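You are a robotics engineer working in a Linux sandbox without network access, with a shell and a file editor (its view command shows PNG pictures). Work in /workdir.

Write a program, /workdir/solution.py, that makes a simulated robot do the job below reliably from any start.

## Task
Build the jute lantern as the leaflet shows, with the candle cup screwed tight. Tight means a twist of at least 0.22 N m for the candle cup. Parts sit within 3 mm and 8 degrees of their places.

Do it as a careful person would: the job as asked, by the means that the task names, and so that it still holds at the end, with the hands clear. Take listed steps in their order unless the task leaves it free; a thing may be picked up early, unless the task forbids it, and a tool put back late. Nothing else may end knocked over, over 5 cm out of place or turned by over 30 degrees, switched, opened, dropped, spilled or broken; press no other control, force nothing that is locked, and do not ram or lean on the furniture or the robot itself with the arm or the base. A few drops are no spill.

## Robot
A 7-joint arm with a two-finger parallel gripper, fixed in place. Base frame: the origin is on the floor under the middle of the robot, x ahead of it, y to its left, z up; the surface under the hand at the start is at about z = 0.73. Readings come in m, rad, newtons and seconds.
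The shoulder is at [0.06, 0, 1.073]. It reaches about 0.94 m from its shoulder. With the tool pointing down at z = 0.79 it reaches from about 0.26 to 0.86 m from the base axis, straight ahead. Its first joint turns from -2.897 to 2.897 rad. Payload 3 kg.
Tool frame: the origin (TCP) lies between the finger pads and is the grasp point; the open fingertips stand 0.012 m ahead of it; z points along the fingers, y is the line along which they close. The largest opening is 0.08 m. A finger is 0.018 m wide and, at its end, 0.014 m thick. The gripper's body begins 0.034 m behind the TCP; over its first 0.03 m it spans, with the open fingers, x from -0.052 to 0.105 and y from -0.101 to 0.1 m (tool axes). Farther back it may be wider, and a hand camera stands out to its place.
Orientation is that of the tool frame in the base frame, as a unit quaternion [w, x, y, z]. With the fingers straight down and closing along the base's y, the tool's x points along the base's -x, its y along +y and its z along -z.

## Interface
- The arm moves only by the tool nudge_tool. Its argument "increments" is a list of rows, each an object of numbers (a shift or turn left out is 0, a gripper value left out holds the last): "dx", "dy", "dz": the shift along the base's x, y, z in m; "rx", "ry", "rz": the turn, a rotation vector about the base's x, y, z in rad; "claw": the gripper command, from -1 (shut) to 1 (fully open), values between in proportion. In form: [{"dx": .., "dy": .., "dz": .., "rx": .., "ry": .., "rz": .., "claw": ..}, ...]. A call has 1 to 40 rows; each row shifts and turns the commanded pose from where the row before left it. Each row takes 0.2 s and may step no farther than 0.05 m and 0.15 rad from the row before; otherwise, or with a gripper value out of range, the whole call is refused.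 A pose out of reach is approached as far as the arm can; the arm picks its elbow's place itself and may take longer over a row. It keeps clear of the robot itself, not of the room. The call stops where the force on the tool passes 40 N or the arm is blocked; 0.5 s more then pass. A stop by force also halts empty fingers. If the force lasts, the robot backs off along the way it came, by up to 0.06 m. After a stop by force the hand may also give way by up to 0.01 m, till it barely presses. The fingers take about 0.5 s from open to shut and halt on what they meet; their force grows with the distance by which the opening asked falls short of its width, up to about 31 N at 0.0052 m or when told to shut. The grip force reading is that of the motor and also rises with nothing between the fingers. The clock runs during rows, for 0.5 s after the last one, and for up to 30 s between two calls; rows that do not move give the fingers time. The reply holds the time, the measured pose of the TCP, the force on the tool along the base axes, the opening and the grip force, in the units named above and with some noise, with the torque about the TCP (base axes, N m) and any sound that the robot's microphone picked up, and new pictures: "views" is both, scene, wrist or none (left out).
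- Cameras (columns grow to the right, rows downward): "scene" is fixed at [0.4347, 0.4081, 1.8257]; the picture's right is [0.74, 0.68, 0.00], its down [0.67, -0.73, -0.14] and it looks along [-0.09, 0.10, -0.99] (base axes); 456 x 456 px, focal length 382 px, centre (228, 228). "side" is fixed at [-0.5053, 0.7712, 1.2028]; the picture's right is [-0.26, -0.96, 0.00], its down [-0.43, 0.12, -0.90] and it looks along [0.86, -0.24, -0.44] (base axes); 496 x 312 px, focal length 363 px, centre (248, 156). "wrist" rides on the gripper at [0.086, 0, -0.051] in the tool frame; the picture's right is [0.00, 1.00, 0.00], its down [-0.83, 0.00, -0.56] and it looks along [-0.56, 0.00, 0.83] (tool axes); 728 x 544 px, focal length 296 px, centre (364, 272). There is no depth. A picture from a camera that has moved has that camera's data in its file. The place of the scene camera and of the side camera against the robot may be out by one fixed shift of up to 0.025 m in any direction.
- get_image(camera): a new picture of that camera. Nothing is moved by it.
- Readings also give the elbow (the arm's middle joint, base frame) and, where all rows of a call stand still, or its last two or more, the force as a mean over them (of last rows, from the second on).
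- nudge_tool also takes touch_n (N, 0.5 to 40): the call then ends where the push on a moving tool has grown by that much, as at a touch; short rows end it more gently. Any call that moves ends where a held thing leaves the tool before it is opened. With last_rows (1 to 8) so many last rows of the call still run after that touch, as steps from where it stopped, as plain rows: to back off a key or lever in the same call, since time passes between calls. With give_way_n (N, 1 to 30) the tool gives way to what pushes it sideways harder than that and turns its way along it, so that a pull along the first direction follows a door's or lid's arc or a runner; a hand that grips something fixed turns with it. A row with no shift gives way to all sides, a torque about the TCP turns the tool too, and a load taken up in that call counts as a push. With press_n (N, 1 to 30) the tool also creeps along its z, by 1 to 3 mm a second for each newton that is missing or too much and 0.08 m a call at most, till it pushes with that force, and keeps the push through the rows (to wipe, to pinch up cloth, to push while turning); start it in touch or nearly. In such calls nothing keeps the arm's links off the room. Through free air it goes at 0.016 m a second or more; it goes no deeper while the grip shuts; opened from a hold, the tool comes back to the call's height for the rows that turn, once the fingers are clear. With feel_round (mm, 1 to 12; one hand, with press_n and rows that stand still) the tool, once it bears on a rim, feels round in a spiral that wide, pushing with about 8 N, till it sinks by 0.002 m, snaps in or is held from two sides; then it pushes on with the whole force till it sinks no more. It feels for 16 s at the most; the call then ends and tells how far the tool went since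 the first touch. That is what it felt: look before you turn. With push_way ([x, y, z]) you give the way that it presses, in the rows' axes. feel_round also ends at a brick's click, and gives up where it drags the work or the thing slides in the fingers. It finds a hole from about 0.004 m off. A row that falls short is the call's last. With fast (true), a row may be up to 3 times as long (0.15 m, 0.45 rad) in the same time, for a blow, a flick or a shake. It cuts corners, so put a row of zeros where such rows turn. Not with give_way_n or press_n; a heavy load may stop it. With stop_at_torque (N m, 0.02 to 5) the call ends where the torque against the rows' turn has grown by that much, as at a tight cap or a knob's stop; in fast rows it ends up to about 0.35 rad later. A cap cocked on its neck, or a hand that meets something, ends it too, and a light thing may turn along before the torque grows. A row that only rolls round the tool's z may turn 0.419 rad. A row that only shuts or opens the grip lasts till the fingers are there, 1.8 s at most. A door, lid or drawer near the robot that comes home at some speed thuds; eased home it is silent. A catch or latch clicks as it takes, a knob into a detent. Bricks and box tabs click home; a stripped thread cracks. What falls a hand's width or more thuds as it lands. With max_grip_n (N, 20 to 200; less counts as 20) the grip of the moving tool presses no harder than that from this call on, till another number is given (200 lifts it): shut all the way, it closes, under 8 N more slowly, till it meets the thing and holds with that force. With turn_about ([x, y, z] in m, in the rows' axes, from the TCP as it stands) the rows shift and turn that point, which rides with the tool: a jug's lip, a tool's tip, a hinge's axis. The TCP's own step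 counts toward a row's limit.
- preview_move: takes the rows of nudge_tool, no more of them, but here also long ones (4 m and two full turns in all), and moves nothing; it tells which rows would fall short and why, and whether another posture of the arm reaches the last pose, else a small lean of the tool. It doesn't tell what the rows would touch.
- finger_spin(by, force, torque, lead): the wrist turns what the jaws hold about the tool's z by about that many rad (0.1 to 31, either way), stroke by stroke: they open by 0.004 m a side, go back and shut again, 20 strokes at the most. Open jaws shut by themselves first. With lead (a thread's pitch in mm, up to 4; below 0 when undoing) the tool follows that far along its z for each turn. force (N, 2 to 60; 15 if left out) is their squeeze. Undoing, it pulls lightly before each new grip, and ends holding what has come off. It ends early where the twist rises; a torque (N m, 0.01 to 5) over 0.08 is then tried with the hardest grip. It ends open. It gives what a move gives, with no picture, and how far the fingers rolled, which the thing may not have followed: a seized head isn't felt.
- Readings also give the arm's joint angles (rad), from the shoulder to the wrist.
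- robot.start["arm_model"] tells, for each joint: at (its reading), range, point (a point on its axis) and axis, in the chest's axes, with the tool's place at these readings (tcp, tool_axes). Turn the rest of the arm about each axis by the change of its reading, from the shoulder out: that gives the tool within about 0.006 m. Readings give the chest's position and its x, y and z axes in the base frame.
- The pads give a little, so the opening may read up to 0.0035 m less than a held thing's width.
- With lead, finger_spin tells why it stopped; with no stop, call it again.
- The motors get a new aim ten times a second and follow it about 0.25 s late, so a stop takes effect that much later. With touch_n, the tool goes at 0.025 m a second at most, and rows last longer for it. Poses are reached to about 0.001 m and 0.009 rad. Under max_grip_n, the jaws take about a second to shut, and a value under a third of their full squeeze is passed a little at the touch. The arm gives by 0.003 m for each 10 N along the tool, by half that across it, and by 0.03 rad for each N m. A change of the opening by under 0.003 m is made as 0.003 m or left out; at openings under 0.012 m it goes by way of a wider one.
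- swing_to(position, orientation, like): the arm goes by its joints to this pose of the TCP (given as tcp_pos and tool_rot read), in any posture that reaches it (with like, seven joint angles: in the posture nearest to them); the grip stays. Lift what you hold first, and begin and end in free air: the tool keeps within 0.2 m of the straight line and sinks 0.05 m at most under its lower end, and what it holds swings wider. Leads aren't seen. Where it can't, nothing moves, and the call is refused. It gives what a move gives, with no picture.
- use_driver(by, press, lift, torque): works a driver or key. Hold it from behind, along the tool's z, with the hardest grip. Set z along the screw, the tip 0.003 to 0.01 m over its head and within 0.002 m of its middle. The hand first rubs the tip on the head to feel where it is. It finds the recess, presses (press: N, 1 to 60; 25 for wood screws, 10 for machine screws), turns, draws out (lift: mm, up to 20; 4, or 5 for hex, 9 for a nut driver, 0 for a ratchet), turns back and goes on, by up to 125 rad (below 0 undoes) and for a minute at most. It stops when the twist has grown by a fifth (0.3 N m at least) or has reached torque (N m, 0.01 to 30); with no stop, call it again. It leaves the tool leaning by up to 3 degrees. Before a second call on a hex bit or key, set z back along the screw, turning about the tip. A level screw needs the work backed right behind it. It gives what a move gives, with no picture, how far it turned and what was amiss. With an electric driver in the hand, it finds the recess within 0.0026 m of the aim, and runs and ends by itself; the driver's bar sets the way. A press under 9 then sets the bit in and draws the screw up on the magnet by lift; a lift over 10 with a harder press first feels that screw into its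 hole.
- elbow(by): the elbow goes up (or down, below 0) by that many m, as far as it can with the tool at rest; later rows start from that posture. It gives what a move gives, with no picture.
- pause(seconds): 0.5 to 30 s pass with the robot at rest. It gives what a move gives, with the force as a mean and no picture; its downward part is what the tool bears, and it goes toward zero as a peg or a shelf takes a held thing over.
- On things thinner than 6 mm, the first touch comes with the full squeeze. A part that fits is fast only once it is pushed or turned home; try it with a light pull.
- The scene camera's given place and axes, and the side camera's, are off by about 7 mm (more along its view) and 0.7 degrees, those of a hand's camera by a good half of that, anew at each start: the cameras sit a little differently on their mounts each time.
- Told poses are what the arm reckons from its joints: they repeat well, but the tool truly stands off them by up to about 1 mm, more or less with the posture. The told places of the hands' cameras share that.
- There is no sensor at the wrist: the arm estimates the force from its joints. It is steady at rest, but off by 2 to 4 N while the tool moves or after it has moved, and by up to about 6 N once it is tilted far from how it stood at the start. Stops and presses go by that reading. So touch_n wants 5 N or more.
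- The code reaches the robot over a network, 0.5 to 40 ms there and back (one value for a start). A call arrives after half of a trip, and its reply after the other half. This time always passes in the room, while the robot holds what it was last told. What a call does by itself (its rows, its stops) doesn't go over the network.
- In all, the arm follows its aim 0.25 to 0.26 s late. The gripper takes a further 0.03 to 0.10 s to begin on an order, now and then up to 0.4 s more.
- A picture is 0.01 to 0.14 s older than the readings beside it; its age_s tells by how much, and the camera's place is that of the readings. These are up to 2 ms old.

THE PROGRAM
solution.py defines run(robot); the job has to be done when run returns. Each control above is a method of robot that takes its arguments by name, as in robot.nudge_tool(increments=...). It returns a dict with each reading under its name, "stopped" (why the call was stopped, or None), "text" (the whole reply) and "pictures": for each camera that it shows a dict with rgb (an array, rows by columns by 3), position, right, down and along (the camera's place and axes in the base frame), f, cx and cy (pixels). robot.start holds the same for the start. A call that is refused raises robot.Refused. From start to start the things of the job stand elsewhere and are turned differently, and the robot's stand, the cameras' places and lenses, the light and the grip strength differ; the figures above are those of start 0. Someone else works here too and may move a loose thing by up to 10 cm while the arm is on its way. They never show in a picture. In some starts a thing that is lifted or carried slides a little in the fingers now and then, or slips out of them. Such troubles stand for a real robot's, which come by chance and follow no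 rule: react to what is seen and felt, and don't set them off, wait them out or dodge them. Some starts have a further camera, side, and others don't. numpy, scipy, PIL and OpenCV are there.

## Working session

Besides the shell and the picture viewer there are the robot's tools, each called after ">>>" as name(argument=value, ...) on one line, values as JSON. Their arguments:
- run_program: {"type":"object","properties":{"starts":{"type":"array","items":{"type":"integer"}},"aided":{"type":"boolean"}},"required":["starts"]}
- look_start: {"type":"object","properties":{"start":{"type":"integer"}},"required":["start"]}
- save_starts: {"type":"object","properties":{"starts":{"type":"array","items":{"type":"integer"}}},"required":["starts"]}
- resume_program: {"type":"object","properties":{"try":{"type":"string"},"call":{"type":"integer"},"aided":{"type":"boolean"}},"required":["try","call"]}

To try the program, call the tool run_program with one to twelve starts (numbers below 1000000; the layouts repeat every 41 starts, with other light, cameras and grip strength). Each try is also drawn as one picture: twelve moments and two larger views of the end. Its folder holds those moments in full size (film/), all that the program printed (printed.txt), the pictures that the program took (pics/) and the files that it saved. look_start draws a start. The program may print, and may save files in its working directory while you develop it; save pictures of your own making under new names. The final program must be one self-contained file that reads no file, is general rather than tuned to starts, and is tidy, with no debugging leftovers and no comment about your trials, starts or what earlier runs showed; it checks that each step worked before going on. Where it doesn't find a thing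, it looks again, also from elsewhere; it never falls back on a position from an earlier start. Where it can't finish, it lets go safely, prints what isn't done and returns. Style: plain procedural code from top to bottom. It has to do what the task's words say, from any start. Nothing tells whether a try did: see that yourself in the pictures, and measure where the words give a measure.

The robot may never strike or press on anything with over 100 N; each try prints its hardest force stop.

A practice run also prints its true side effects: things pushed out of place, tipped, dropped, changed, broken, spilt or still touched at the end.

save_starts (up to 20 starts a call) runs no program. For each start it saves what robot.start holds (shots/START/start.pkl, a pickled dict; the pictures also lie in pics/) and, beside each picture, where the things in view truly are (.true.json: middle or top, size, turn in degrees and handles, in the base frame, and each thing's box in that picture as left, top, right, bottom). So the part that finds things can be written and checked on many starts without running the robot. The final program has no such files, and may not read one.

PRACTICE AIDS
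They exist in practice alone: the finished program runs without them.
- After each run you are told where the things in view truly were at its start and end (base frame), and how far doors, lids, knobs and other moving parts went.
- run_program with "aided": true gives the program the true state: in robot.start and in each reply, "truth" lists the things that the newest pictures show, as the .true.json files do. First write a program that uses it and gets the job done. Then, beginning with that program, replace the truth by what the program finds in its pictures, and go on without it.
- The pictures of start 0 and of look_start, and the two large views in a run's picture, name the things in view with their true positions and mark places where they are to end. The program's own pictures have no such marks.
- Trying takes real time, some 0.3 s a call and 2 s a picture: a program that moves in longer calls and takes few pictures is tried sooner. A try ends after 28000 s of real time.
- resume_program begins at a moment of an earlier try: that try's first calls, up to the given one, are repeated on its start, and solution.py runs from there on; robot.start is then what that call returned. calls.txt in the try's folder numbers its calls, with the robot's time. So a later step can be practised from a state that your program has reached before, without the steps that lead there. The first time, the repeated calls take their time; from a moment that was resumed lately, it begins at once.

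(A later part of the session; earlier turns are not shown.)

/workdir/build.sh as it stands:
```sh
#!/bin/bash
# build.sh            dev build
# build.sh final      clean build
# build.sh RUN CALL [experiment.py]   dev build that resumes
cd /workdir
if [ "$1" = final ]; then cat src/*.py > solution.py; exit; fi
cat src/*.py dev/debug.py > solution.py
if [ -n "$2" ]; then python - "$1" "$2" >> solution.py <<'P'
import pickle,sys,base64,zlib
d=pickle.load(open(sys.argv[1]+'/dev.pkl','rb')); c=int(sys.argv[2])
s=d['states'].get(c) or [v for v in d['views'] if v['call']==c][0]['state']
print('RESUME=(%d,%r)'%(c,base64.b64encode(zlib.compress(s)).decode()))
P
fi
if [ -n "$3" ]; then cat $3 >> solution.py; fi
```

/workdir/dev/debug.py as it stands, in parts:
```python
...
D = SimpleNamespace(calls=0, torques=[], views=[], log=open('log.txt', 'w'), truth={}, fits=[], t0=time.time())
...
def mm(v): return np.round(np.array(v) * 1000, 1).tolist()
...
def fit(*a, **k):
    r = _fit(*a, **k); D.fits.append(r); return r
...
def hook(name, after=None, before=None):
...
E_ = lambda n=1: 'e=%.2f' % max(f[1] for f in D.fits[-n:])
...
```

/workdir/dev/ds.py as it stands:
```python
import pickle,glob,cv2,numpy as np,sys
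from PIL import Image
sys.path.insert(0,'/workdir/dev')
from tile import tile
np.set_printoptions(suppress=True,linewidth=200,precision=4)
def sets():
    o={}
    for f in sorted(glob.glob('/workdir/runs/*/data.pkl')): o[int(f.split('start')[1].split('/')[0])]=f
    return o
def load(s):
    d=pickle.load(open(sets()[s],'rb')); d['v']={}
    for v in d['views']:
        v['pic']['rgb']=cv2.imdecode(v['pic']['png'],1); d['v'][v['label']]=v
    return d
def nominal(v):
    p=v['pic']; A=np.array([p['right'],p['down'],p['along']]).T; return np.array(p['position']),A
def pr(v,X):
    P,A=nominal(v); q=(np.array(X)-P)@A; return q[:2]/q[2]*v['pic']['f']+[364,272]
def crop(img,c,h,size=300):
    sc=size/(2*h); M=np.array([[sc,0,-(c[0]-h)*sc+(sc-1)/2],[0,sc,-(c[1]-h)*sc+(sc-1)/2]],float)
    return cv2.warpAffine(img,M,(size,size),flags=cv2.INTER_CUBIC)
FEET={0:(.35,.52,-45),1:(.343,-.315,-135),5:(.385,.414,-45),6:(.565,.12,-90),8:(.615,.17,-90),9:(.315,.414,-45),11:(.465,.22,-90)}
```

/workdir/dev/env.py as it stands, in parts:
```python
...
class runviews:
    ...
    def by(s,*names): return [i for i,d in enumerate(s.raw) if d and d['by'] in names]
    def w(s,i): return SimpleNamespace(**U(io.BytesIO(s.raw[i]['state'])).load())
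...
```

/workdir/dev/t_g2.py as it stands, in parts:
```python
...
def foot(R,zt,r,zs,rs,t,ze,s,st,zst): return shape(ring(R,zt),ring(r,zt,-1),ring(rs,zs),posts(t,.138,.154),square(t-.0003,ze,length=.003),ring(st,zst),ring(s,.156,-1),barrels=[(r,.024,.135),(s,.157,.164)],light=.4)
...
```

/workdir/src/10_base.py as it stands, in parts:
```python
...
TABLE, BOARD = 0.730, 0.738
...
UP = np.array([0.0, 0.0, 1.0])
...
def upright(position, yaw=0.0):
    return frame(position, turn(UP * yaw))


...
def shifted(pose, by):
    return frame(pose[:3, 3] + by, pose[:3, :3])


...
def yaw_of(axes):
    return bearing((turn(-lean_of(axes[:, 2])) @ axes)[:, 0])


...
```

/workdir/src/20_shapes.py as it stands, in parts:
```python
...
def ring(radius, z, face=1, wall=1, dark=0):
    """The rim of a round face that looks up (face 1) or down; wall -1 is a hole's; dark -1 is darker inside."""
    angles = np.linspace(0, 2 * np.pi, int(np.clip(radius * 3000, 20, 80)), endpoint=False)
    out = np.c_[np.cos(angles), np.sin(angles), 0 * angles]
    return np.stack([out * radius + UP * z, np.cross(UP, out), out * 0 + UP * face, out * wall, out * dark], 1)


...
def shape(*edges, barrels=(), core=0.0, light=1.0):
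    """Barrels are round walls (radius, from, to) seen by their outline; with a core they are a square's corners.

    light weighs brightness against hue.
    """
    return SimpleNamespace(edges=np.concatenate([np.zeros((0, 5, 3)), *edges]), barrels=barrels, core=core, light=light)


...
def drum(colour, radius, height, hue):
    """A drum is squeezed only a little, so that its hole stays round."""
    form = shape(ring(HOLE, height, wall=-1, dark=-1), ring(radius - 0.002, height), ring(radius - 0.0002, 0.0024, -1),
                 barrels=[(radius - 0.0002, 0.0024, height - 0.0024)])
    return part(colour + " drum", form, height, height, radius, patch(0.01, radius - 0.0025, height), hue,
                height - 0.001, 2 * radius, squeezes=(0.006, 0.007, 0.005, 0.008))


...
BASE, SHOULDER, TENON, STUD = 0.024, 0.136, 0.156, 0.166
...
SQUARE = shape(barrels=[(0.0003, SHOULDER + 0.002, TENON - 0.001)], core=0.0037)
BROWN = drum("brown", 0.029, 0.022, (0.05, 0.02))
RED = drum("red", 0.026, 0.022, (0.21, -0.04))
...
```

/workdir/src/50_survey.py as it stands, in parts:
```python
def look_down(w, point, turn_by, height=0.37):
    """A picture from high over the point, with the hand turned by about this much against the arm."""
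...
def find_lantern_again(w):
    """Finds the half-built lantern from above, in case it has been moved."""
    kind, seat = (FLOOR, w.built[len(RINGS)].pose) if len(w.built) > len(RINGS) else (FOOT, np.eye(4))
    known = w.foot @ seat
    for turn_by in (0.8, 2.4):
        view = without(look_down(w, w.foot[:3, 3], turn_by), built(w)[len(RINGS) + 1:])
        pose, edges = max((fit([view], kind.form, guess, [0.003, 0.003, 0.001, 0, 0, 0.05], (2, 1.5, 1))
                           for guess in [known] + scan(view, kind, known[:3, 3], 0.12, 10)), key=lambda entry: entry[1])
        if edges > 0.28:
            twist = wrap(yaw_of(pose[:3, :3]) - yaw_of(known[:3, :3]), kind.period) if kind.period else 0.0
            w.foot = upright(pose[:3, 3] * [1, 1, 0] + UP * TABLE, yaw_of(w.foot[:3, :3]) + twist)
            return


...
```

```bash
cd /workdir && cat dev/leanx.py dev/roofy.py dev/debug.py; diff -r src src_old7
```

```text
def experiment(w):
    for n in range(3):
        right_panels(w)
        for k, item in enumerate(built(w)[10:]):
            place = item.pose @ frame([0, 0.0055 * (-1) ** (n + k * (n == 2)), 0])
            goal = shifted(min((place @ grasp(PANEL, yaw, 0, 0) for yaw in (0, np.pi)), key=strain), UP * 0.012)
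            travel(w, shifted(goal, UP * 0.025), 0.03); feel(w, goal); grip(w, 0.008); grip(w, 0.025); go(w, shifted(goal, UP * 0.03), step=0.005)
        log('TIPPED')
    build(w)
    look_at(w, ROOF, built(w)[-1].pose, 0, .25); log([(t['name'][-5:], t['tilt']) for t in D.truth if t['name'][-4:] in ('anel','roof')])

def experiment(w):
    global line_up
    _lu = line_up
    def report(seat):
        pose, side = w.foot @ seat, side_of(w.foot[:3, 3])
        vs = [look_at(w, ROOF, pose, side + t, 0.17) for t in (0, 1.6)]
        p, e = fit(vs, ROOF.form, pose, [.002] * 3 + [.01, .01, .03], (8, 6, 4, 3, 2, 1.5, 1))
        log('ROOF rel', mm(apply(p, UP * .018) - apply(pose, UP * .018)), round(e, 2), [(t['name'][-5:], t['centre'], t['tilt']) for t in D.truth if t['name'][-4:] in ('roof', 'loor')])
    for n in range(4):
        if n >= 1:
            def line_up(w, *a):
                global line_up
                line_up = _lu
                seat, goal = _lu(w, *a)
                return seat, shifted(goal, heading(n * 2.0) * 0.0045)
        build(w)
        seat = w.built[-1].pose; report(seat)
        if n < 3:
            w.built.pop(); take(w, thing(ROOF, w.foot @ seat)); set_down(w, [w.held.home]); w.loose = [thing(ROOF, homes(w, ROOF)[-1])]


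# ================================================================ development hooks
import pickle, base64, time, zlib, traceback
np.set_printoptions(suppress=True, linewidth=200, precision=4)
D = SimpleNamespace(calls=0, torques=[], views=[], log=open('log.txt', 'w'), truth={}, fits=[], t0=time.time())
KINDS = {k.name: k for k in (FOOT, BROWN, RED, YELLOW, WHITE, DISC, FLOOR, CUP, CANDLE, PANEL, ROOF, PEG, FALLEN, LAID)}
def mm(v): return np.round(np.array(v) * 1000, 1).tolist()
def log(*a):
    print(f'[{D.calls} v{len(D.views)}]', *a, file=D.log); D.log.flush()
class P(pickle.Pickler):
    def persistent_id(s, o):
        if isinstance(o, SimpleNamespace) and hasattr(o, 'paint') and KINDS.get(o.name) is o: return o.name
class U(pickle.Unpickler):
    def persistent_load(s, n): return KINDS[n]
def dumps(o):
    import io; b = io.BytesIO(); P(b).dump(o); return b.getvalue()
def loads(b):
    import io; return U(io.BytesIO(b)).load()
def state(w): return dumps({k: v for k, v in vars(w).items() if k not in ('robot', 'reply')})
class Counting:
    def __init__(s, r): s.r = r; s.start = r.start; s.Refused = r.Refused
    def __getattr__(s, n):
        f = getattr(s.r, n)
        def g(**k):
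            D.calls += 1; r = f(**k)
            if 'ft_torque' in r: D.torques.append(r['ft_torque'][2])
            if r.get('heard'): log('HEARD', r['heard'])
            if n != 'nudge_tool' and 'tcp_pos' in r: log(n, k if n != 'swing_to' else '', r['stopped'], r['tcp_pos'], r.get('fingers rolled'), np.round(r['joint angles'], 2))
            elif r['stopped'] and 'stop_at_torque' not in k: log('  stop', r['stopped'][:60] if 'changed by' not in r['stopped'] else '', r['tcp_pos'], r['force'], r['grip_width'])
            if r.get('truth') and r.get('pictures'): D.truth = r['truth']['things'] if isinstance(r['truth'], dict) else r['truth']
            return r
        return g
_snap = snap
def snap(w):
    v = _snap(w)
    D.views.append(dict(jpg=cv2.imencode('.png', v.rgb.astype(np.uint8))[1], tool=v.tool, camera=v.camera, f=v.f, centre=v.centre,
                        free=cv2.imencode('.png', v.free)[1], width=w.width, by=traceback.extract_stack()[-2].name, state=state(w), truth=D.truth, call=D.calls))
    return v
_fit = fit
def fit(*a, **k):
    r = _fit(*a, **k); D.fits.append(r); return r
_like = likeness
def likeness(*a):
    D.like = _like(*a); return D.like
def near(name, p):
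    T = [t for t in D.truth if name.split()[-1] in t['name']]
    if not T: return None
    t = min(T, key=lambda t: np.linalg.norm(np.array(t['centre']) - p))
    return t
def err(kind, pose):
    c = apply(pose, UP * kind.height / 2); t = near(kind.name, c)
    if not t: return ''
    return 'err %s yaw %.1f' % (mm(c - t['centre']), np.degrees(wrap(yaw_of(pose[:3, :3]) - np.radians(t['yaw']), kind.period or 1e-9)))
def hook(name, after=None, before=None):
    f = globals()[name]
    def g(w, *a, **k):
        b = before(w, *a) if before else None
        try: r = f(w, *a, **k)
        except Trouble as e:
            log('TROUBLE in', name, e, 'last fit', round(D.fits[-1][1], 2) if D.fits else ''); raise
        if after and after(w, r, b, *a): log(name, after(w, r, b, *a))
        return r
    globals()[name] = g
E_ = lambda n=1: 'e=%.2f' % max(f[1] for f in D.fits[-n:])
hook('get_bearings', lambda w, r, b, k: f"{E_()} foot {mm(w.foot[:3,3])} mount {mm((np.linalg.inv(w.told_mount)@w.mount)[:3,3])} depth {np.degrees(bearing(w.depth)):.1f} leaflet {len(w.leaflet)}")
hook('survey', lambda w, r, b, k: '' if b == D.calls else ' '.join(f"{i.kind.name.split()[0] if 'drum' in i.kind.name else i.kind.name.split()[-1]}{np.round(i.pose[:2,3]*1000).astype(int).tolist()}".replace(' ','')+'%d'%(100*i.score) for i in w.loose), lambda w, k: D.calls)
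hook('examine', lambda w, r, b, i: f"{i.kind.name} e={i.score:.2f} at {mm(i.pose[:3,3])} lean {np.degrees(np.linalg.norm(lean_of(i.pose[:3,2]))):.1f} {'SIDE ' * i.on_its_side}{err(i.kind,i.pose)} pitch {np.degrees(np.arccos(min(1,-r[0][2,2]))):.0f} open {r[1]:.3f} wrist {wrist_angle(w.tool):.1f} room {mm(clearance(i.pose@r[0],r[1],obstacles(w,i.pose[:3,3],but=i)))}")
hook('take', lambda w, r, b, k: f"{E_()} bias {mm(w.held.bias[:3,3])} width {mm(w.width)} f {w.reply['finger_force']} inhand {mm(w.held.pose[:3,3])} j {np.round(w.reply['joint angles'],1)}")
def _cg(w, r, b, v):
    best = max(D.fits[b[1]:], key=lambda e: e[1]); s = np.linalg.inv(v.tool) @ best[0] @ w.held.bias; k = w.held.kind
    return f"e={best[1]:.2f} n={len(D.fits)-b[1]} slide {mm(apply(s,UP*k.face)-apply(b[0],UP*k.face))} twist {np.degrees(turn_of(s[:3,:3]@b[0][:3,:3].T)).round(1)} {err(k,v.tool@w.held.pose)}"
hook('check_grip', _cg, lambda w, v: (w.held.pose.copy(), len(D.fits)))
hook('locate', lambda w, r, b, v: '' if D.views[-1]['by'] == 'wring_cup' and D.views[-2]['by'] == 'wring_cup' else f"{E_(5 if len(w.built) > 7 else 1)} top {mm(apply(w.foot,UP*TENON))} moved {mm(apply(w.foot,UP*TENON)-apply(b,UP*TENON))} yaw {np.degrees(yaw_of(w.foot[:3,:3])):.1f} lean {np.degrees(lean_of(w.foot[:3,2])[:2]).round(2)}", lambda w, v: w.foot.copy())
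hook('measure_tenon', lambda w, r, b: f"yaw {np.degrees(yaw_of(w.foot[:3,:3])):.1f} true {(near('foot',w.foot[:3,3]) or {}).get('yaw')}")
hook('insert', lambda w, r, b, g, *a: f"calls {D.calls-b} off {mm(w.tool[:3,3]-g[:3,3])} F {w.reply['force']}", lambda w, *a: D.calls)
hook('is_seated', lambda w, r, b, k, s, *a: f"{r} {k.name} views {len(D.views)-b} like {D.like:.2f} {E_()} off {mm(apply(D.fits[-1][0],UP*k.face)-apply(w.foot@s,UP*k.face))} {err(k,w.foot@s)} t={w.reply['t']:.0f} real={time.time()-D.t0:.0f}", lambda w, *a: len(D.views))
hook('wring_cup', lambda w, r, b, s: f"{r} turned {np.degrees(b[0]-yaw_of(w.foot[:3,:3])):.1f} T {np.round(D.torques[b[1]:][-12:-1],2).tolist()} {[(t['name'][-4:],t['yaw']) for t in D.truth if t['name'][-4:] in (' cup','loor','foot')]} j {np.round(w.reply['joint angles'],1)}", lambda w, s: (s, len(D.torques)))
hook('find_lantern_again', lambda w, r, b: f'{mm(w.foot[:3,3])}')
hook('set_down', lambda w, r, b, *a: f"{mm(r[:3,3])} F {w.reply['force']} j {np.round(w.reply['joint angles'],1)}")
hook('rummage', lambda w, r, b, v, k, *a: f"{k.name} " + ' '.join('%.2f@%s lean %.0f' % (i.score, mm(i.pose[:3,3]), np.degrees(np.linalg.norm(lean_of(i.pose[:3,2])))) for i in sorted(r, key=lambda i: -i.score)[:1]) + ' .')
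STATES = {}
def _step(f):
    def g(w, kind):
        STATES[D.calls] = state(w); log('=====', w.found + len(w.built) + w.tight, kind.name); return f(w, kind)
    return g
STEPS = [(v, k, _step(globals()[f.__name__])) for v, k, f in STEPS]
_run = run
def run(robot):
    robot = Counting(robot)
    try:
        if 'RESUME' in globals():
            D.calls = RESUME[0]; w = SimpleNamespace(**loads(zlib.decompress(base64.b64decode(RESUME[1]))), robot=robot); w.found = True; w.tight = getattr(w, 'tight', getattr(w, 'done', 0) > 10); [setattr(i, 'on_its_side', False) for i in w.loose + w.taken]; take_reply(w, robot.start); w.taken = getattr(w, 'taken', []); w.spun = getattr(w, 'spun', 0.0)
            globals().get('experiment', build)(w)
        else: _run(robot)
    except Exception: print(traceback.format_exc()[-100:]); log(traceback.format_exc()[-100:] if 'Trouble' in traceback.format_exc()[-150:] else traceback.format_exc()[-900:])
    finally: pickle.dump(dict(views=D.views, states=STATES), open('dev.pkl', 'wb'))
hook('grip', lambda w, r, b, o: f"to {mm(o)} width {mm(r)} f {w.reply['finger_force']} F {w.reply['force']}" if o < 0.002 and (r > 0.06 or r < 0.002) else '')
hook('stuck_on_lantern', lambda w, r, b, *a: f'{len(r)} .')
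hook('follow', lambda w, r, b, p, *a: f"SHORT {mm(w.tool[:3,3]-p[-1][:3,3])} at {mm(w.tool[:3,3])} j {np.round(w.reply['joint angles'],2)} " if not w.reply['stopped'] and (r or np.linalg.norm(w.tool[:3,3]-p[-1][:3,3]) > 0.004) else '')
hook('leaning_panels', lambda w, r, b: f"views {len(D.views) - b} leaning {len(r)} tilts {[t['tilt'] for t in D.truth if 'panel' in t['name']]}", lambda w: len(D.views))
hook('roof_offset', lambda w, r, b, p: f"{mm(r)} {E_()} {[(t['name'][-5:], t['centre']) for t in D.truth if t['name'][-4:] in ('roof', 'loor')]}")
diff -r src/70_place.py src_old7/70_place.py
242,247d241
< def steady_panel(w):
<     """Lets a panel come to rest upright between the nearly closed fingers."""
<     grip(w, 0.0085)
<     take_reply(w, w.robot.pause(seconds=1.5))
< 
< 
258d251
<         steady_panel(w)
263,270c256,257
< def leans(w, view, pose):
<     """Whether a panel leans in its slot. Seen from above, an upright one has its light top beside its dark inside."""
<     top, inwards = apply(pose, PANEL.paint), unit((w.foot - pose)[:3, 3] * [1, 1, 0])
<     return np.mean(colour_of(view, top) - colour_of(view, top + 0.005 * inwards)) < 0.27
< 
< 
< def leaning_panels(w):
<     """The places of the panels that lean. One that has left its slot counts as unbuilt again."""
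---
> def check_panels(w):
>     """Looks whether all the panels are still in their slots; one that is not counts as unbuilt again."""
277,292d263
<     return [item.pose for item in built(w) if item.kind is PANEL and leans(w, view, item.pose)]
< 
< 
< def right_panels(w):
<     """Brings each panel that leans upright, and looks again."""
<     for _ in range(3):
<         places = leaning_panels(w)
<         if not places:
<             return
<         for place in places:
<             goal = shifted(min((place @ grasp(PANEL, yaw, 0, 0) for yaw in (0, np.pi)), key=strain), UP * 0.012)
<             travel(w, shifted(goal, UP * 0.025), 0.026)
<             if feel(w, goal):
<                 steady_panel(w)
<                 grip(w, 0.016)
<             go(w, shifted(goal, UP * 0.03), step=0.005)
314c285
<     right_panels(w)
---
>     check_panels(w)
```

```bash
cd /workdir && python - <<'P'
import re
p='src/50_survey.py'; s=open(p).read()
s=s.replace('''    """Finds the half-built lantern from above, in case it has been moved."""''','''    """Finds the half-built lantern from above, in case it has clearly been moved."""''')
s=s.replace('''            w.foot = upright(pose[:3, 3] * [1, 1, 0] + UP * TABLE, yaw_of(w.foot[:3, :3]) + twist)
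            return
''','''            if abs(twist) > 0.06 or np.hypot(*(pose - known)[:2, 3]) > 0.005:
                w.foot = upright(pose[:3, 3] * [1, 1, 0] + UP * TABLE, yaw_of(w.foot[:3, :3]) + twist)
            return
''')
open(p,'w').write(s)
p='src/20_shapes.py'; s=open(p).read()
s=s.replace('''BROWN = drum(''','''CORE = shape(ring(0.0218, TENON + 0.024), ring(0.0174, TENON + 0.0515, dark=1))
BROWN = drum(''')
open(p,'w').write(s)
p='src/70_place.py'; s=open(p).read()
s=s.replace('''def leaning_panels(w):
    """The places of the panels that lean. One that has left its slot counts as unbuilt again."""
    view = look_down(w, w.foot[:3, 3], 0.8, 0.45)
''','''def look_into(w):
    """A picture from over the lantern. As the panels hide its floor, cup and candle tell whether it has shifted."""
    view = look_down(w, w.foot[:3, 3], 0.8, 0.45)
    pose, edges = fit([view], CORE, w.foot, [0.002, 0.002, 0.0003, 0, 0, 0], (5, 3, 2, 1.5, 1, 1))
    if edges > 0.28 and np.linalg.norm((pose - w.foot)[:3, 3]) > 0.0015:
        w.foot = pose
    return view


def leaning_panels(w):
    """The places of the panels that lean. One that has left its slot counts as unbuilt again."""
    view = look_into(w)
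''')
open(p,'w').write(s)
open('dev/debug.py','a').write('''hook('look_into', lambda w, r, b: f"{E_()} seen {mm((D.fits[-1][0]-b)[:3,3])} moved {mm((w.foot-b)[:3,3])}", lambda w: w.foot.copy())
''')
P
cat dev/env.py; ./build.sh; ls runs | tail -20
```

```text
import glob,sys
sys.path.insert(0,'/workdir/dev')
from ds import *
for _f in sorted(glob.glob('/workdir/src/*.py')): exec(compile(open(_f).read(),_f,'exec'))
NOM=frame([0.0861,0,-0.0525],np.array([[0,1,0],[-0.8269,0,-0.5624],[-0.5624,0,0.8269]]).T)
_u,_,_vt=np.linalg.svd(NOM[:3,:3]); NOM[:3,:3]=_u@_vt
def mk(v,mount=NOM): return make_view(SimpleNamespace(tool=v['tool'],width=v['width'],mount=mount,told_mount=NOM),v['pic'])
import os
MOUNTS=pickle.load(open('/workdir/dev/mounts.pkl','rb')) if os.path.exists('/workdir/dev/mounts.pkl') else {}
def kind(t):
    n=t['name']
    if 'drum' in n: return {58:'brown',52:'red',46:'yellow',40:'white'}[round(t['size'][0]*1000)] if round(t['size'][0]*1000) in(58,52,46,40) else 'drum?'
    for k in('disc','floor','cup','candle','panel','roof'):
        if k in n: return k
def partviews(kinds,starts=None):
    for s in starts or sorted(sets()):
        d=load(s)
        for k,t in enumerate(d['parts']):
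            if kind(t) in kinds:
                V=[mk(d['v']['part%s%d'%(a,k)],MOUNTS[s]) for a in 'AB']
                if np.linalg.norm(V[1].tool[:2,3]-t['centre'][:2])<.005: yield s,t,V

def overlay(view,form,pose,size=400,h=None,c=None,show=True):
    pts,px,n,dark=outline(view,form,pose)
    if not len(px): return np.zeros((size,size,3),np.uint8)
    if c is None: c=(px.min(0)+px.max(0))/2
    if h is None: h=(px.max(0)-px.min(0)).max()/2*1.15+6
    img=view.rgb.copy(); img[view.free==0]*=0.75
    im=crop(np.clip(img*min(2.0,150/max(40,crop(img,c,h,20).mean())),0,255).astype(np.uint8),c,h,size); sc=size/(2*h)
    off,cl=nearest_edges(view,form,px,n,dark,1)
    for p,o,k in zip(px,off,cl):
        q=(p-c+h)*sc+(sc-1)/2
        if show: cv2.circle(im,tuple((q*16).astype(int).tolist()),14,(0,255,0) if k>.3 and abs(o)<.7 else (255,0,0) if k>.3 else (0,100,255),-1,cv2.LINE_AA,4)
    return im

import io
KINDS = {k.name: k for k in (FOOT, BROWN, RED, YELLOW, WHITE, DISC, FLOOR, CUP, CANDLE, PANEL, ROOF, PEG, FALLEN, LAID)}
class U(pickle.Unpickler):
    def persistent_load(s, n): return KINDS[n]
class runviews:
    def __init__(s,r): s.raw=[None]+pickle.load(open('/workdir/runs/%s/dev.pkl'%r,'rb'))['views']
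    def __len__(s): return len(s.raw)
    def by(s,*names): return [i for i,d in enumerate(s.raw) if d and d['by'] in names]
    def w(s,i): return SimpleNamespace(**U(io.BytesIO(s.raw[i]['state'])).load())
    def __getitem__(s,i):
        d=s.raw[i]; v=SimpleNamespace(**d); v.rgb=cv2.imdecode(d['jpg'],1).astype(np.float32); v.free=cv2.imdecode(d['free'],0)
        v.w=s.w(i); v.camera=v.tool@v.w.mount; return v
def u8(a): return a.clip(0,255).astype(np.uint8)
def mm(v): return np.round(np.array(v) * 1000, 1).tolist()
065_start93
065_start95
066_start128
066_start51
066_start6
066_start93
067_start51
068_start51
069_start93
070_start20
070_start21
070_start22
070_start23
070_start24
070_start25
070_start26
070_start27
071_start93
072_start21
073_start93
```

```bash
cd /workdir && cat > /tmp/t.py <<'P'
exec(open('/workdir/dev/env.py').read())
for r in sorted(os.listdir('runs')):
    if r[:3] < '060' or not os.path.exists(f'runs/{r}/dev.pkl'): continue
    try: V=runviews(r)
    except Exception as e: continue
    ids=[i for i in V.by('look_down')]
    out=[]
    for i in ids:
        w=V.w(i)
        if len(w.built)==14 and abs(V.raw[i]['camera'][2,3]-TABLE-0.45)<0.02:
            v=V[i]
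            p,e=fit([v],CORE,w.foot,[.002,.002,.0003,0,0,0],(5,3,2,1.5,1,1))
            out.append('%.1f/%.2f'%(np.linalg.norm((p-w.foot)[:3,3])*1000,e))
    if out: print(r,' '.join(out[:8]))
P
python /tmp/t.py
```

```text
066_start128 0.8/0.70
066_start51 0.7/0.67
066_start6 1.0/0.67
066_start93 0.4/0.64
067_start51 0.3/0.68 0.3/0.67 0.5/0.68 0.5/0.68 0.7/0.69
068_start51 0.2/0.69 0.5/0.67 0.5/0.68 0.4/0.69
069_start93 0.4/0.60 0.5/0.62 0.7/0.65 0.4/0.62
071_start93 0.6/0.61 0.4/0.66 0.5/0.63 0.5/0.60 0.6/0.59 0.3/0.68 0.4/0.64 0.1/0.60
073_start93 0.4/0.60 0.4/0.62 0.6/0.60 0.4/0.59 0.4/0.57 0.7/0.62 0.8/0.54 0.6/0.55
```

```bash
cd /workdir && sed -i 's/if edges > 0.28 and np.linalg.norm((pose - w.foot)/if edges > 0.4 and np.linalg.norm((pose - w.foot)/' src/70_place.py && ./build.sh runs/066_start93 570 dev/leanx.py && tail -30 runs/073_start93/log.txt | cut -c1-200
```

```text
[732 v7] pause {'seconds': 1.5} None [0.4249, 0.2335, 0.9583] None [ 0.36 -0.17  0.22  2.58  0.05  0.72 -0.7 ]
[740 v7] pause {'seconds': 1.5} None [0.4512, 0.1775, 0.9593] None [ 0.11 -0.19  0.33  2.59  0.09  0.73  0.69]
[746 v8] leaning_panels views 1 leaning 1 tilts [0, 3, 0, 0]
[751 v8] pause {'seconds': 1.5} None [0.451, 0.1779, 0.9582] None [ 0.12 -0.18  0.31  2.59  0.09  0.73  0.7 ]
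[757 v9] leaning_panels views 1 leaning 1 tilts [0, 3, 0, 0]
[762 v9] pause {'seconds': 1.5} None [0.4512, 0.1792, 0.9595] None [ 0.13 -0.18  0.31  2.59  0.08  0.74  0.7 ]
[770 v11] examine roof e=0.48 at [332.0, -192.0, 739.2] lean 0.0 err [-1.0, -0.0, 1.2] yaw -0.4 pitch 0 open 0.036 wrist -0.1 room 20.0
[776 v12] take e=0.49 bias [0.8, 0.2, -0.2] width 18.9 f 31.9 inhand [-0.1, 0.4, 31.4] j [-0.3  0.1 -0.3  2.9  0.3  0.1 -1. ]
[778 v12] HEARD thud
[778 v12]   stop stopped in row 7: the held thing left the tool; the commande [0.4471, -0.076, 1.0213] [-0.4, 0.4, -1.7] 0.0
[778 v12] TROUBLE in follow the roof slipped out of the fingers last fit 0.49
[783 v13] find_lantern_again [464.1, 216.6, 730.0]
[790 v16] is_seated False roof views 3 like 0.00 e=0.23 off [-0.4, -0.8, -0.6] err [29.1, 315.6, 215.5] yaw 44.8 t=1460 real=437
[798 v20] rummage roof  .
[798 v20] stuck_on_lantern 0 .
[798 v20] ===== 16 roof
[801 v21] leaning_panels views 1 leaning 2 tilts [0, 1, 0, 0]
[806 v21] pause {'seconds': 1.5} None [0.4787, 0.2575, 0.9582] None [ 0.3  -0.01  0.26  2.4   0.    0.75 -2.25]
[814 v21] pause {'seconds': 1.5} None [0.4502, 0.1751, 0.9592] None [-0.01 -0.2   0.44  2.6   0.12  0.74  0.66]
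[820 v22] leaning_panels views 1 leaning 0 tilts [0, 3, 3, 0]
[832 v26] survey roof[434,-100]57
[837 v28] examine roof e=0.44 at [434.2, -99.6, 739.5] lean 0.0 err [-0.8, -0.6, 1.5] yaw 0.1 pitch 0 open 0.036 wrist -0.1 room 20.0
[843 v29] take e=0.43 bias [-0.3, 0.0, 0.2] width 18.9 f 31.4 inhand [-0.3, 0.0, 31.7] j [-0.5  0.2  0.2  2.7 -0.2  0.2 -0.6]
[849 v31] check_grip e=0.57 n=1 slide [0.3, 0.1, -0.4] twist [ 0.1 -0.7 -0.1] err [0.3, -0.9, 1.4] yaw -0.0
[849 v31] locate e=0.51 top [464.1, 216.6, 886.0] moved [0.0, 0.0, 0.0] yaw 70.8 lean [0. 0.]
[853 v31]   stop  [0.4651, 0.2163, 0.9857] [-1.6, 0.5, 0.7] 0.0189
[853 v31] insert calls 2 off [1.0, 0.0, 3.5] F [-1.6, 0.5, 0.7]
[861 v33] roof_offset [-0.1, 0.3, 0.0] e=0.51 [('floor', [0.465, 0.22, 0.876]), (' roof', [0.464, 0.218, 0.97])]
[863 v34] is_seated True roof views 1 like 0.99 e=0.60 off [0.0, -0.3, 0.7] err [0.1, -1.4, 1.5] yaw -0.2 t=1620 real=609
[866 v35] [('panel', 0), ('panel', 1), ('panel', 3), ('panel', 0), (' roof', 0)]
```

>>> resume_program(try="066_start93", call=570, aided=true)

```text
start 93: the program ran to its end; ended at 1544 s after 275 calls; force stops 0; side effects: none; picture: runs/074_start93/film.png
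truly, at the start (base frame, m): wound drum middle [0.425, 0.375, 0.749], turned 41.0 degrees; walnut disc middle [0.345, 0.625, 0.743], turned -17.0 degrees; wound drum middle [0.46, 0.635, 0.749], turned 126.0 degrees; walnut disc middle [0.33, 0.541, 0.743], turned 141.0 degrees; wound drum middle [0.61, 0.603, 0.745], turned 76.0 degrees; walnut disc middle [0.43, 0.54, 0.743], turned 130.0 degrees; wound drum middle [0.42, 0.477, 0.747], turned 67.0 degrees; slotted lantern floor middle [0.316, -0.033, 0.748], turned 97.0 degrees; battery candle middle [0.48, -0.102, 0.764], turned 61.0 degrees; wound shade panel middle [0.514, 0.007, 0.783], turned -87.0 degrees; wound shade panel middle [0.564, 0.01, 0.783], turned -87.0 degrees; wound shade panel middle [0.523, -0.132, 0.783], turned -87.0 degrees; wound shade panel middle [0.573, -0.129, 0.783], turned -87.0 degrees; lantern roof middle [0.333, -0.192, 0.756], turned 97.0 degrees; candle cup middle [0.456, 0.029, 0.75], turned -7.0 degrees; drum board middle [0.437, 0.514, 0.737], turned -88.0 degrees
truly, at the end (base frame, m): wound drum middle [0.465, 0.219, 0.765], turned 2.0 degrees; wound drum middle [0.465, 0.219, 0.797], turned 85.0 degrees; wound drum middle [0.465, 0.22, 0.828], turned -68.0 degrees; slotted lantern floor middle [0.465, 0.22, 0.876], turned 161.0 degrees; wound shade panel middle [0.506, 0.206, 0.917], turned -109.0 degrees; wound shade panel middle [0.451, 0.179, 0.917], turned 161.0 degrees; wound shade panel middle [0.479, 0.261, 0.917], turned -19.0 degrees; wound shade panel middle [0.424, 0.234, 0.917], turned -109.0 degrees; lantern roof middle [0.465, 0.219, 0.97], turned 161.0 degrees; lantern foot middle [0.465, 0.22, 0.813], turned -107.0 degrees
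```

```bash
cd /workdir && grep -v pause runs/074_start93/log.txt | cut -c1-200
```

```text
[573 v1] look_into e=0.64 seen [-0.6, 0.1, -0.0] moved [0.0, 0.0, 0.0]
[573 v1] leaning_panels views 1 leaning 1 tilts [0, 0, 0, 3]
[584 v2] look_into e=0.61 seen [-0.2, 0.2, -0.0] moved [0.0, 0.0, 0.0]
[584 v2] leaning_panels views 1 leaning 0 tilts [0, 0, 0, 0]
[609 v2] TIPPED
[613 v3] look_into e=0.63 seen [-0.1, 0.1, -0.0] moved [0.0, 0.0, 0.0]
[613 v3] leaning_panels views 1 leaning 4 tilts [3, 3, 3, 3]
[646 v4] look_into e=0.61 seen [-0.1, 0.2, -0.0] moved [0.0, 0.0, 0.0]
[646 v4] leaning_panels views 1 leaning 2 tilts [0, 2, 0, 3]
[665 v5] look_into e=0.63 seen [-0.4, 0.3, -0.0] moved [0.0, 0.0, 0.0]
[665 v5] leaning_panels views 1 leaning 2 tilts [0, 3, 0, 2]
[706 v5] TIPPED
[710 v6] look_into e=0.63 seen [-0.4, 0.0, -0.0] moved [0.0, 0.0, 0.0]
[710 v6] leaning_panels views 1 leaning 3 tilts [3, 3, 0, 3]
[735 v7] look_into e=0.65 seen [-0.5, 0.1, -0.0] moved [0.0, 0.0, 0.0]
[735 v7] leaning_panels views 1 leaning 0 tilts [0, 1, 0, 0]
[760 v7] TIPPED
[760 v7] ===== 16 roof
[763 v7] swing_to  None [0.5171, 0.2029, 1.1202] None [ 0.4  -0.18  0.02  2.14  0.    1.18 -0.8 ]
[766 v8] look_into e=0.66 seen [-0.4, 0.2, -0.0] moved [0.0, 0.0, 0.0]
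[766 v8] leaning_panels views 1 leaning 2 tilts [0, 3, 0, 3]
[785 v9] look_into e=0.64 seen [-0.3, 0.3, -0.1] moved [0.0, 0.0, 0.0]
[785 v9] leaning_panels views 1 leaning 1 tilts [0, 2, 0, 0]
[796 v10] look_into e=0.64 seen [-0.4, 0.2, -0.0] moved [0.0, 0.0, 0.0]
[796 v10] leaning_panels views 1 leaning 0 tilts [0, 0, 0, 0]
[801 v12] examine roof e=0.49 at [331.9, -192.0, 739.2] lean 0.0 err [-1.1, 0.0, 1.2] yaw -0.4 pitch 0 open 0.036 wrist -0.1 room 20.0
[807 v13] take e=0.51 bias [0.6, 0.2, -0.2] width 18.9 f 31.9 inhand [-0.6, 0.4, 31.8] j [-0.1  0.1 -0.4  2.9  0.4  0.1 -1. ]
[813 v15] check_grip e=0.55 n=1 slide [-0.1, 0.1, -0.1] twist [ 0.  -0.   0.1] err [-1.1, -1.6, 1.4] yaw -0.2
[813 v15] locate e=0.55 top [465.2, 219.1, 886.7] moved [0.0, 0.0, 0.0] yaw 70.7 lean [-0.01  0.03]
[817 v15] insert calls 2 off [0.8, -0.2, 2.8] F [0.5, 0.1, 5.0]
[827 v17] roof_offset [1.5, 0.6, -0.0] e=0.54 [('floor', [0.465, 0.22, 0.876]), (' roof', [0.466, 0.221, 0.97])]
[840 v19] roof_offset [-0.5, -1.0, -0.0] e=0.53 [('floor', [0.465, 0.22, 0.876]), (' roof', [0.465, 0.219, 0.97])]
[842 v20] is_seated True roof views 1 like 0.99 e=0.61 off [-0.2, -1.7, 0.4] err [0.3, 0.1, 2.2] yaw -0.3 t=1539 real=638
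[845 v21] [('panel', 0), ('panel', 0), ('panel', 0), ('panel', 0), (' roof', 0)]
```

```bash
cd /workdir && ./build.sh final && python -c "import solution" && awk 'length>120' solution.py; python -m pyflakes solution.py 2>&1 | head; wc -l solution.py; rm -rf src_old8; cp -r src src_old8; df -h /workdir | tail -1
```

```text
python3.13: No module named pyflakes
1555 solution.py
/dev/vda        252G  5.0G   77G   7% /
```

>>> run_program(starts=[144,145,131,138])

```text
start 144: the program ran to its end; ended at 1098 s after 570 calls; force stops 0; side effects: none; picture: runs/075_start144/film.png
truly, at the start (base frame, m): wound drum middle [0.543, 0.343, 0.749], turned -124.0 degrees; walnut disc middle [0.462, 0.368, 0.743], turned 174.0 degrees; wound drum middle [0.435, 0.455, 0.749], turned -90.0 degrees; walnut disc middle [0.391, 0.389, 0.743], turned 127.0 degrees; wound drum middle [0.518, 0.213, 0.748], turned -98.0 degrees; walnut disc middle [0.336, 0.488, 0.743], turned 93.0 degrees; wound drum middle [0.442, 0.243, 0.747], turned -34.0 degrees; slotted lantern floor middle [0.334, -0.105, 0.748], turned 105.0 degrees; battery candle middle [0.476, -0.171, 0.764], turned 67.0 degrees; wound shade panel middle [0.52, -0.153, 0.783], turned -93.0 degrees; wound shade panel middle [0.57, -0.156, 0.783], turned -93.0 degrees; wound shade panel middle [0.514, -0.293, 0.783], turned -93.0 degrees; wound shade panel middle [0.563, -0.296, 0.783], turned -93.0 degrees; lantern roof middle [0.326, -0.361, 0.756], turned -131.0 degrees; candle cup middle [0.34, -0.231, 0.75], turned -101.0 degrees; lantern foot middle [0.465, 0.07, 0.813], turned -90.0 degrees
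truly, at the end (base frame, m): wound drum middle [0.464, 0.069, 0.765], turned 150.0 degrees; walnut disc middle [0.465, 0.069, 0.813], turned 111.0 degrees; wound drum middle [0.464, 0.069, 0.797], turned -153.0 degrees; walnut disc middle [0.464, 0.069, 0.781], turned 65.0 degrees; wound drum middle [0.465, 0.069, 0.828], turned -136.0 degrees; walnut disc middle [0.464, 0.069, 0.843], turned 30.0 degrees; wound drum middle [0.465, 0.069, 0.857], turned -74.0 degrees; slotted lantern floor middle [0.464, 0.069, 0.876], turned 162.0 degrees; battery candle middle [0.463, 0.068, 0.924], turned -41.0 degrees; wound shade panel middle [0.477, 0.11, 0.917], turned 162.0 degrees; wound shade panel middle [0.451, 0.028, 0.917], turned 162.0 degrees; wound shade panel middle [0.423, 0.082, 0.917], turned -108.0 degrees; wound shade panel middle [0.505, 0.055, 0.917], turned -108.0 degrees; lantern roof middle [0.465, 0.069, 0.97], turned -108.0 degrees; candle cup middle [0.464, 0.069, 0.898], turned 83.0 degrees; lantern foot middle [0.464, 0.069, 0.813], turned -108.0 degrees
Setback: the brown drum is not where it was seen.
The lantern is built.

start 145: the program ran to its end; ended at 1085 s after 580 calls; force stops 0; side effects: none; picture: runs/075_start145/film.png
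truly, at the start (base frame, m): wound drum middle [0.673, 0.469, 0.749], turned -134.0 degrees; walnut disc middle [0.522, 0.531, 0.743], turned -99.0 degrees; wound drum middle [0.535, 0.605, 0.749], turned -90.0 degrees; walnut disc middle [0.444, 0.635, 0.743], turned -81.0 degrees; wound drum middle [0.615, 0.624, 0.748], turned 92.0 degrees; walnut disc middle [0.429, 0.482, 0.743], turned 9.0 degrees; wound drum middle [0.505, 0.436, 0.747], turned 158.0 degrees; slotted lantern floor middle [0.423, -0.072, 0.748], turned 164.0 degrees; battery candle middle [0.543, -0.19, 0.764], turned -178.0 degrees; wound shade panel middle [0.618, 0.004, 0.783], turned -88.0 degrees; wound shade panel middle [0.668, 0.006, 0.783], turned -88.0 degrees; wound shade panel middle [0.622, -0.136, 0.783], turned -88.0 degrees; wound shade panel middle [0.672, -0.134, 0.783], turned -88.0 degrees; lantern roof middle [0.437, -0.212, 0.756], turned 176.0 degrees; candle cup middle [0.558, 0.018, 0.75], turned 86.0 degrees; lantern foot middle [0.565, 0.22, 0.813], turned -90.0 degrees
truly, at the end (base frame, m): wound drum middle [0.565, 0.219, 0.765], turned -110.0 degrees; walnut disc middle [0.564, 0.219, 0.781], turned -143.0 degrees; wound drum middle [0.565, 0.22, 0.797], turned -111.0 degrees; walnut disc middle [0.564, 0.22, 0.813], turned -147.0 degrees; wound drum middle [0.565, 0.22, 0.828], turned -64.0 degrees; walnut disc middle [0.564, 0.22, 0.843], turned -57.0 degrees; wound drum middle [0.565, 0.22, 0.857], turned 137.0 degrees; slotted lantern floor middle [0.565, 0.22, 0.876], turned 158.0 degrees; battery candle middle [0.565, 0.22, 0.924], turned -133.0 degrees; wound shade panel middle [0.526, 0.236, 0.917], turned -112.0 degrees; wound shade panel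 middle [0.549, 0.18, 0.917], turned 158.0 degrees; wound shade panel middle [0.581, 0.26, 0.917], turned -22.0 degrees; wound shade panel middle [0.605, 0.204, 0.917], turned -112.0 degrees; lantern roof middle [0.565, 0.22, 0.97], turned -113.0 degrees; candle cup middle [0.565, 0.219, 0.898], turned -85.0 degrees; lantern foot middle [0.565, 0.219, 0.813], turned -111.0 degrees
Setback: the roof slipped out of the fingers.
The lantern is built.

start 131: the program ran to its end; ended at 1050 s after 591 calls; force stops 0; side effects: none; picture: runs/075_start131/film.png
truly, at the start (base frame, m): wound drum middle [0.413, 0.423, 0.748], turned 157.0 degrees; walnut disc middle [0.503, 0.506, 0.743], turned 46.0 degrees; wound drum middle [0.613, 0.481, 0.749], turned 77.0 degrees; walnut disc middle [0.495, 0.592, 0.743], turned -32.0 degrees; wound drum middle [0.417, 0.608, 0.745], turned 141.0 degrees; walnut disc middle [0.574, 0.583, 0.743], turned -101.0 degrees; wound drum middle [0.561, 0.354, 0.747], turned 85.0 degrees; slotted lantern floor middle [0.465, -0.062, 0.748], turned -76.0 degrees; battery candle middle [0.58, -0.137, 0.764], turned 84.0 degrees; wound shade panel middle [0.66, -0.044, 0.783], turned -89.0 degrees; wound shade panel middle [0.71, -0.043, 0.783], turned -89.0 degrees; wound shade panel middle [0.662, -0.184, 0.783], turned -89.0 degrees; wound shade panel middle [0.712, -0.183, 0.783], turned -89.0 degrees; lantern roof middle [0.555, -0.254, 0.756], turned -96.0 degrees; candle cup middle [0.615, -0.015, 0.75], turned 108.0 degrees
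truly, at the end (base frame, m): wound drum middle [0.615, 0.17, 0.765], turned 119.0 degrees; walnut disc middle [0.615, 0.171, 0.781], turned 8.0 degrees; wound drum middle [0.615, 0.17, 0.797], turned 37.0 degrees; walnut disc middle [0.615, 0.17, 0.813], turned -92.0 degrees; wound drum middle [0.616, 0.17, 0.828], turned 75.0 degrees; walnut disc middle [0.615, 0.17, 0.843], turned -139.0 degrees; wound drum middle [0.616, 0.17, 0.857], turned 48.0 degrees; slotted lantern floor middle [0.616, 0.17, 0.876], turned -106.0 degrees; battery candle middle [0.615, 0.171, 0.924], turned 135.0 degrees; wound shade panel middle [0.628, 0.211, 0.917], turned 164.0 degrees; wound shade panel middle [0.603, 0.129, 0.917], turned 164.0 degrees; wound shade panel middle [0.657, 0.158, 0.917], turned -106.0 degrees; wound shade panel middle [0.574, 0.182, 0.917], turned -106.0 degrees; lantern roof middle [0.616, 0.169, 0.97], turned -16.0 degrees; candle cup middle [0.615, 0.17, 0.898], turned -66.0 degrees; lantern foot middle [0.615, 0.17, 0.813], turned -105.0 degrees
The lantern is built.

start 138: the program ran to its end; ended at 950 s after 544 calls; force stops 0; side effects: none; picture: runs/075_start138/film.png
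truly, at the start (base frame, m): wound drum middle [0.59, 0.279, 0.749], turned 46.0 degrees; walnut disc middle [0.495, 0.362, 0.743], turned 178.0 degrees; wound drum middle [0.574, 0.435, 0.749], turned -110.0 degrees; walnut disc middle [0.492, 0.429, 0.743], turned 11.0 degrees; wound drum middle [0.695, 0.395, 0.748], turned -61.0 degrees; walnut disc middle [0.508, 0.304, 0.743], turned -143.0 degrees; wound drum middle [0.585, 0.357, 0.747], turned -87.0 degrees; slotted lantern floor middle [0.507, -0.059, 0.748], turned 178.0 degrees; battery candle middle [0.519, -0.15, 0.764], turned 122.0 degrees; wound shade panel middle [0.664, -0.106, 0.783], turned -92.0 degrees; wound shade panel middle [0.714, -0.107, 0.783], turned -92.0 degrees; wound shade panel middle [0.66, -0.246, 0.783], turned -92.0 degrees; wound shade panel middle [0.71, -0.247, 0.783], turned -92.0 degrees; lantern roof middle [0.573, -0.315, 0.756], turned -179.0 degrees; candle cup middle [0.619, -0.116, 0.75], turned -104.0 degrees; lantern foot middle [0.615, 0.12, 0.813], turned -90.0 degrees
truly, at the end (base frame, m): wound drum middle [0.615, 0.12, 0.765], turned 3.0 degrees; walnut disc middle [0.615, 0.12, 0.843], turned 134.0 degrees; wound drum middle [0.615, 0.12, 0.797], turned -151.0 degrees; walnut disc middle [0.614, 0.12, 0.813], turned -10.0 degrees; wound drum middle [0.615, 0.12, 0.828], turned -105.0 degrees; walnut disc middle [0.615, 0.12, 0.781], turned 129.0 degrees; wound drum middle [0.615, 0.12, 0.857], turned -132.0 degrees; slotted lantern floor middle [0.615, 0.119, 0.876], turned 157.0 degrees; battery candle middle [0.616, 0.12, 0.924], turned 145.0 degrees; wound shade panel middle [0.631, 0.159, 0.917], turned 157.0 degrees; wound shade panel middle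 [0.599, 0.08, 0.917], turned 157.0 degrees; wound shade panel middle [0.655, 0.103, 0.917], turned -113.0 degrees; wound shade panel middle [0.576, 0.136, 0.917], turned -113.0 degrees; lantern roof middle [0.614, 0.119, 0.97], turned -113.0 degrees; candle cup middle [0.615, 0.12, 0.898], turned 86.0 degrees; lantern foot middle [0.615, 0.12, 0.813], turned -111.0 degrees
The lantern is built.
```

View /workdir/runs/075_start145/film.png

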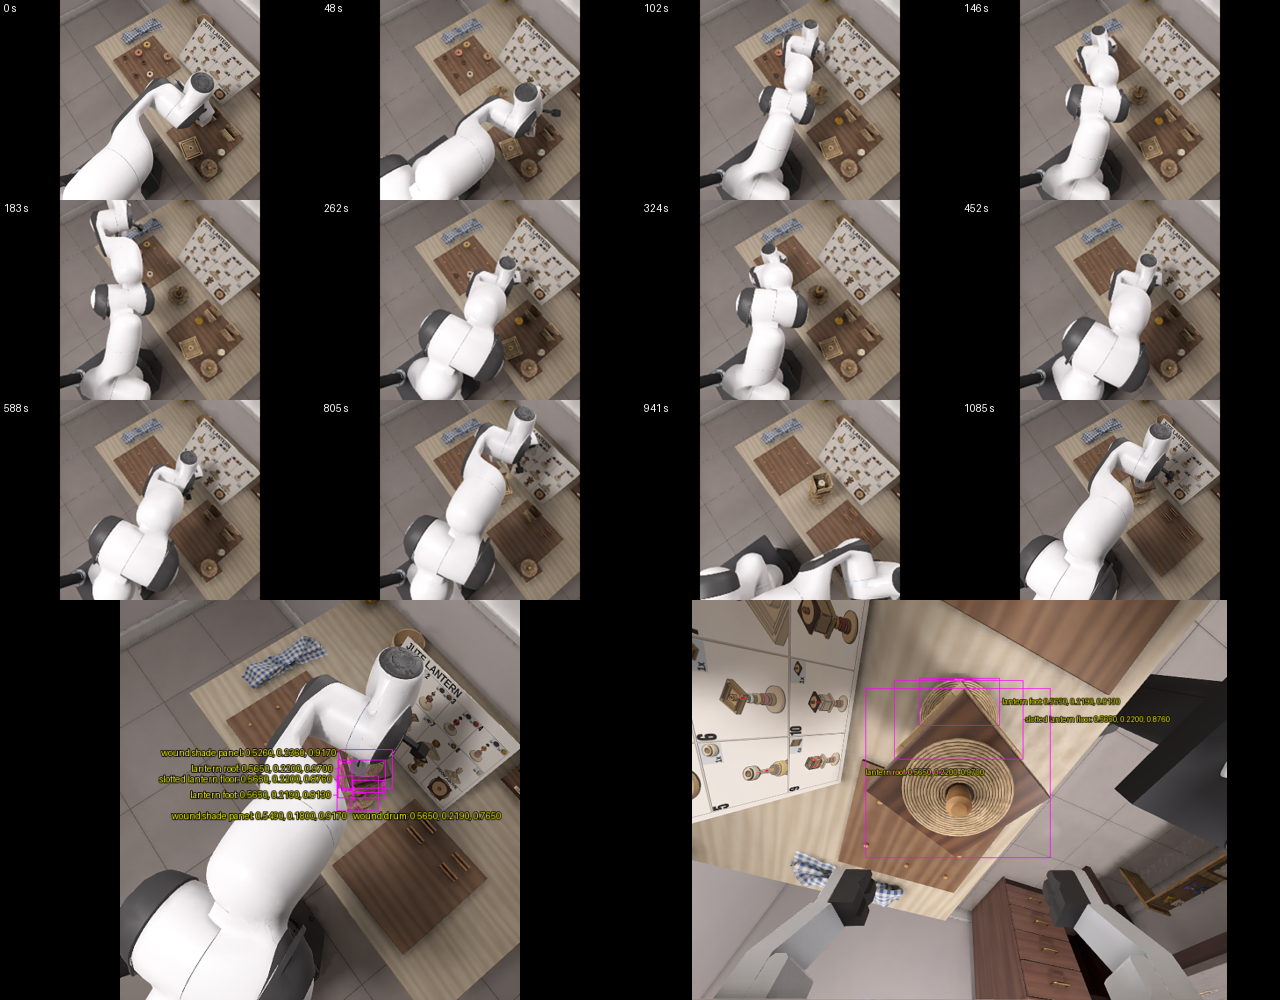

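```bash
cd /workdir; ls runs/075_start145; cat runs/075_start145/printed.txt; sed -n '1,5p;560,580p' runs/075_start145/calls.txt | cut -c1-200; ls dev
```

```text
calls.txt
film
film.png
pics
printed.txt
solution.py
Setback: the roof slipped out of the fingers.
The lantern is built.
1 3.2 s nudge_tool
2 3.9 s nudge_tool
3 4.7 s nudge_tool
4 6.5 s nudge_tool
5 7.2 s nudge_tool
560 1055.3 s nudge_tool
561 1059.5 s nudge_tool
562 1060.2 s nudge_tool
563 1061.0 s nudge_tool
564 1062.6 s nudge_tool
565 1063.3 s nudge_tool
566 1064.3 s nudge_tool
567 1066.0 s nudge_tool
568 1066.8 s nudge_tool
569 1070.5 s nudge_tool
570 1071.9 s nudge_tool
571 1073.2 s nudge_tool
572 1075.4 s nudge_tool
573 1076.2 s nudge_tool
574 1079.2 s nudge_tool
575 1080.0 s nudge_tool
576 1080.7 s nudge_tool
577 1081.7 s nudge_tool
578 1082.4 s nudge_tool
579 1083.6 s nudge_tool
580 1084.8 s nudge_tool
bear.py
collect.py
debug.py
ds.py
env.py
feet.pkl
footviews.pkl
geo.py
hues.pkl
inject.py
laidviews.pkl
lean.txt
leanx.py
lib.py
lib2.py
mounts.pkl
multi.py
o1.png
roofx.py
roofy.py
short.sh
sum.py
t1.py
t2.py
t3.py
t_again.py
t_b.py
t_b2.py
t_b3.py
t_b4.py
t_cal.py
t_cg.py
t_col.py
t_end.py
t_f2.py
t_find.py
t_foot.py
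t_g2.py
t_hue.py
t_hue2.py
t_laid.py
t_laid2.py
t_laid3.py
t_leaf.py
t_lean.py
t_m.py
t_peg.py
t_reach.py
t_roof.py
t_room.py
t_rum.py
t_seat.py
t_seat2.py
t_seat3.py
t_side.py
t_slant.py
t_stuck.py
t_ten.py
t_top.py
t_turns.py
t_v.py
t_x.py
tile.py
vis.py
x.py
x_drop.py
x_drop2.py
x_res.py
zoom.py
```

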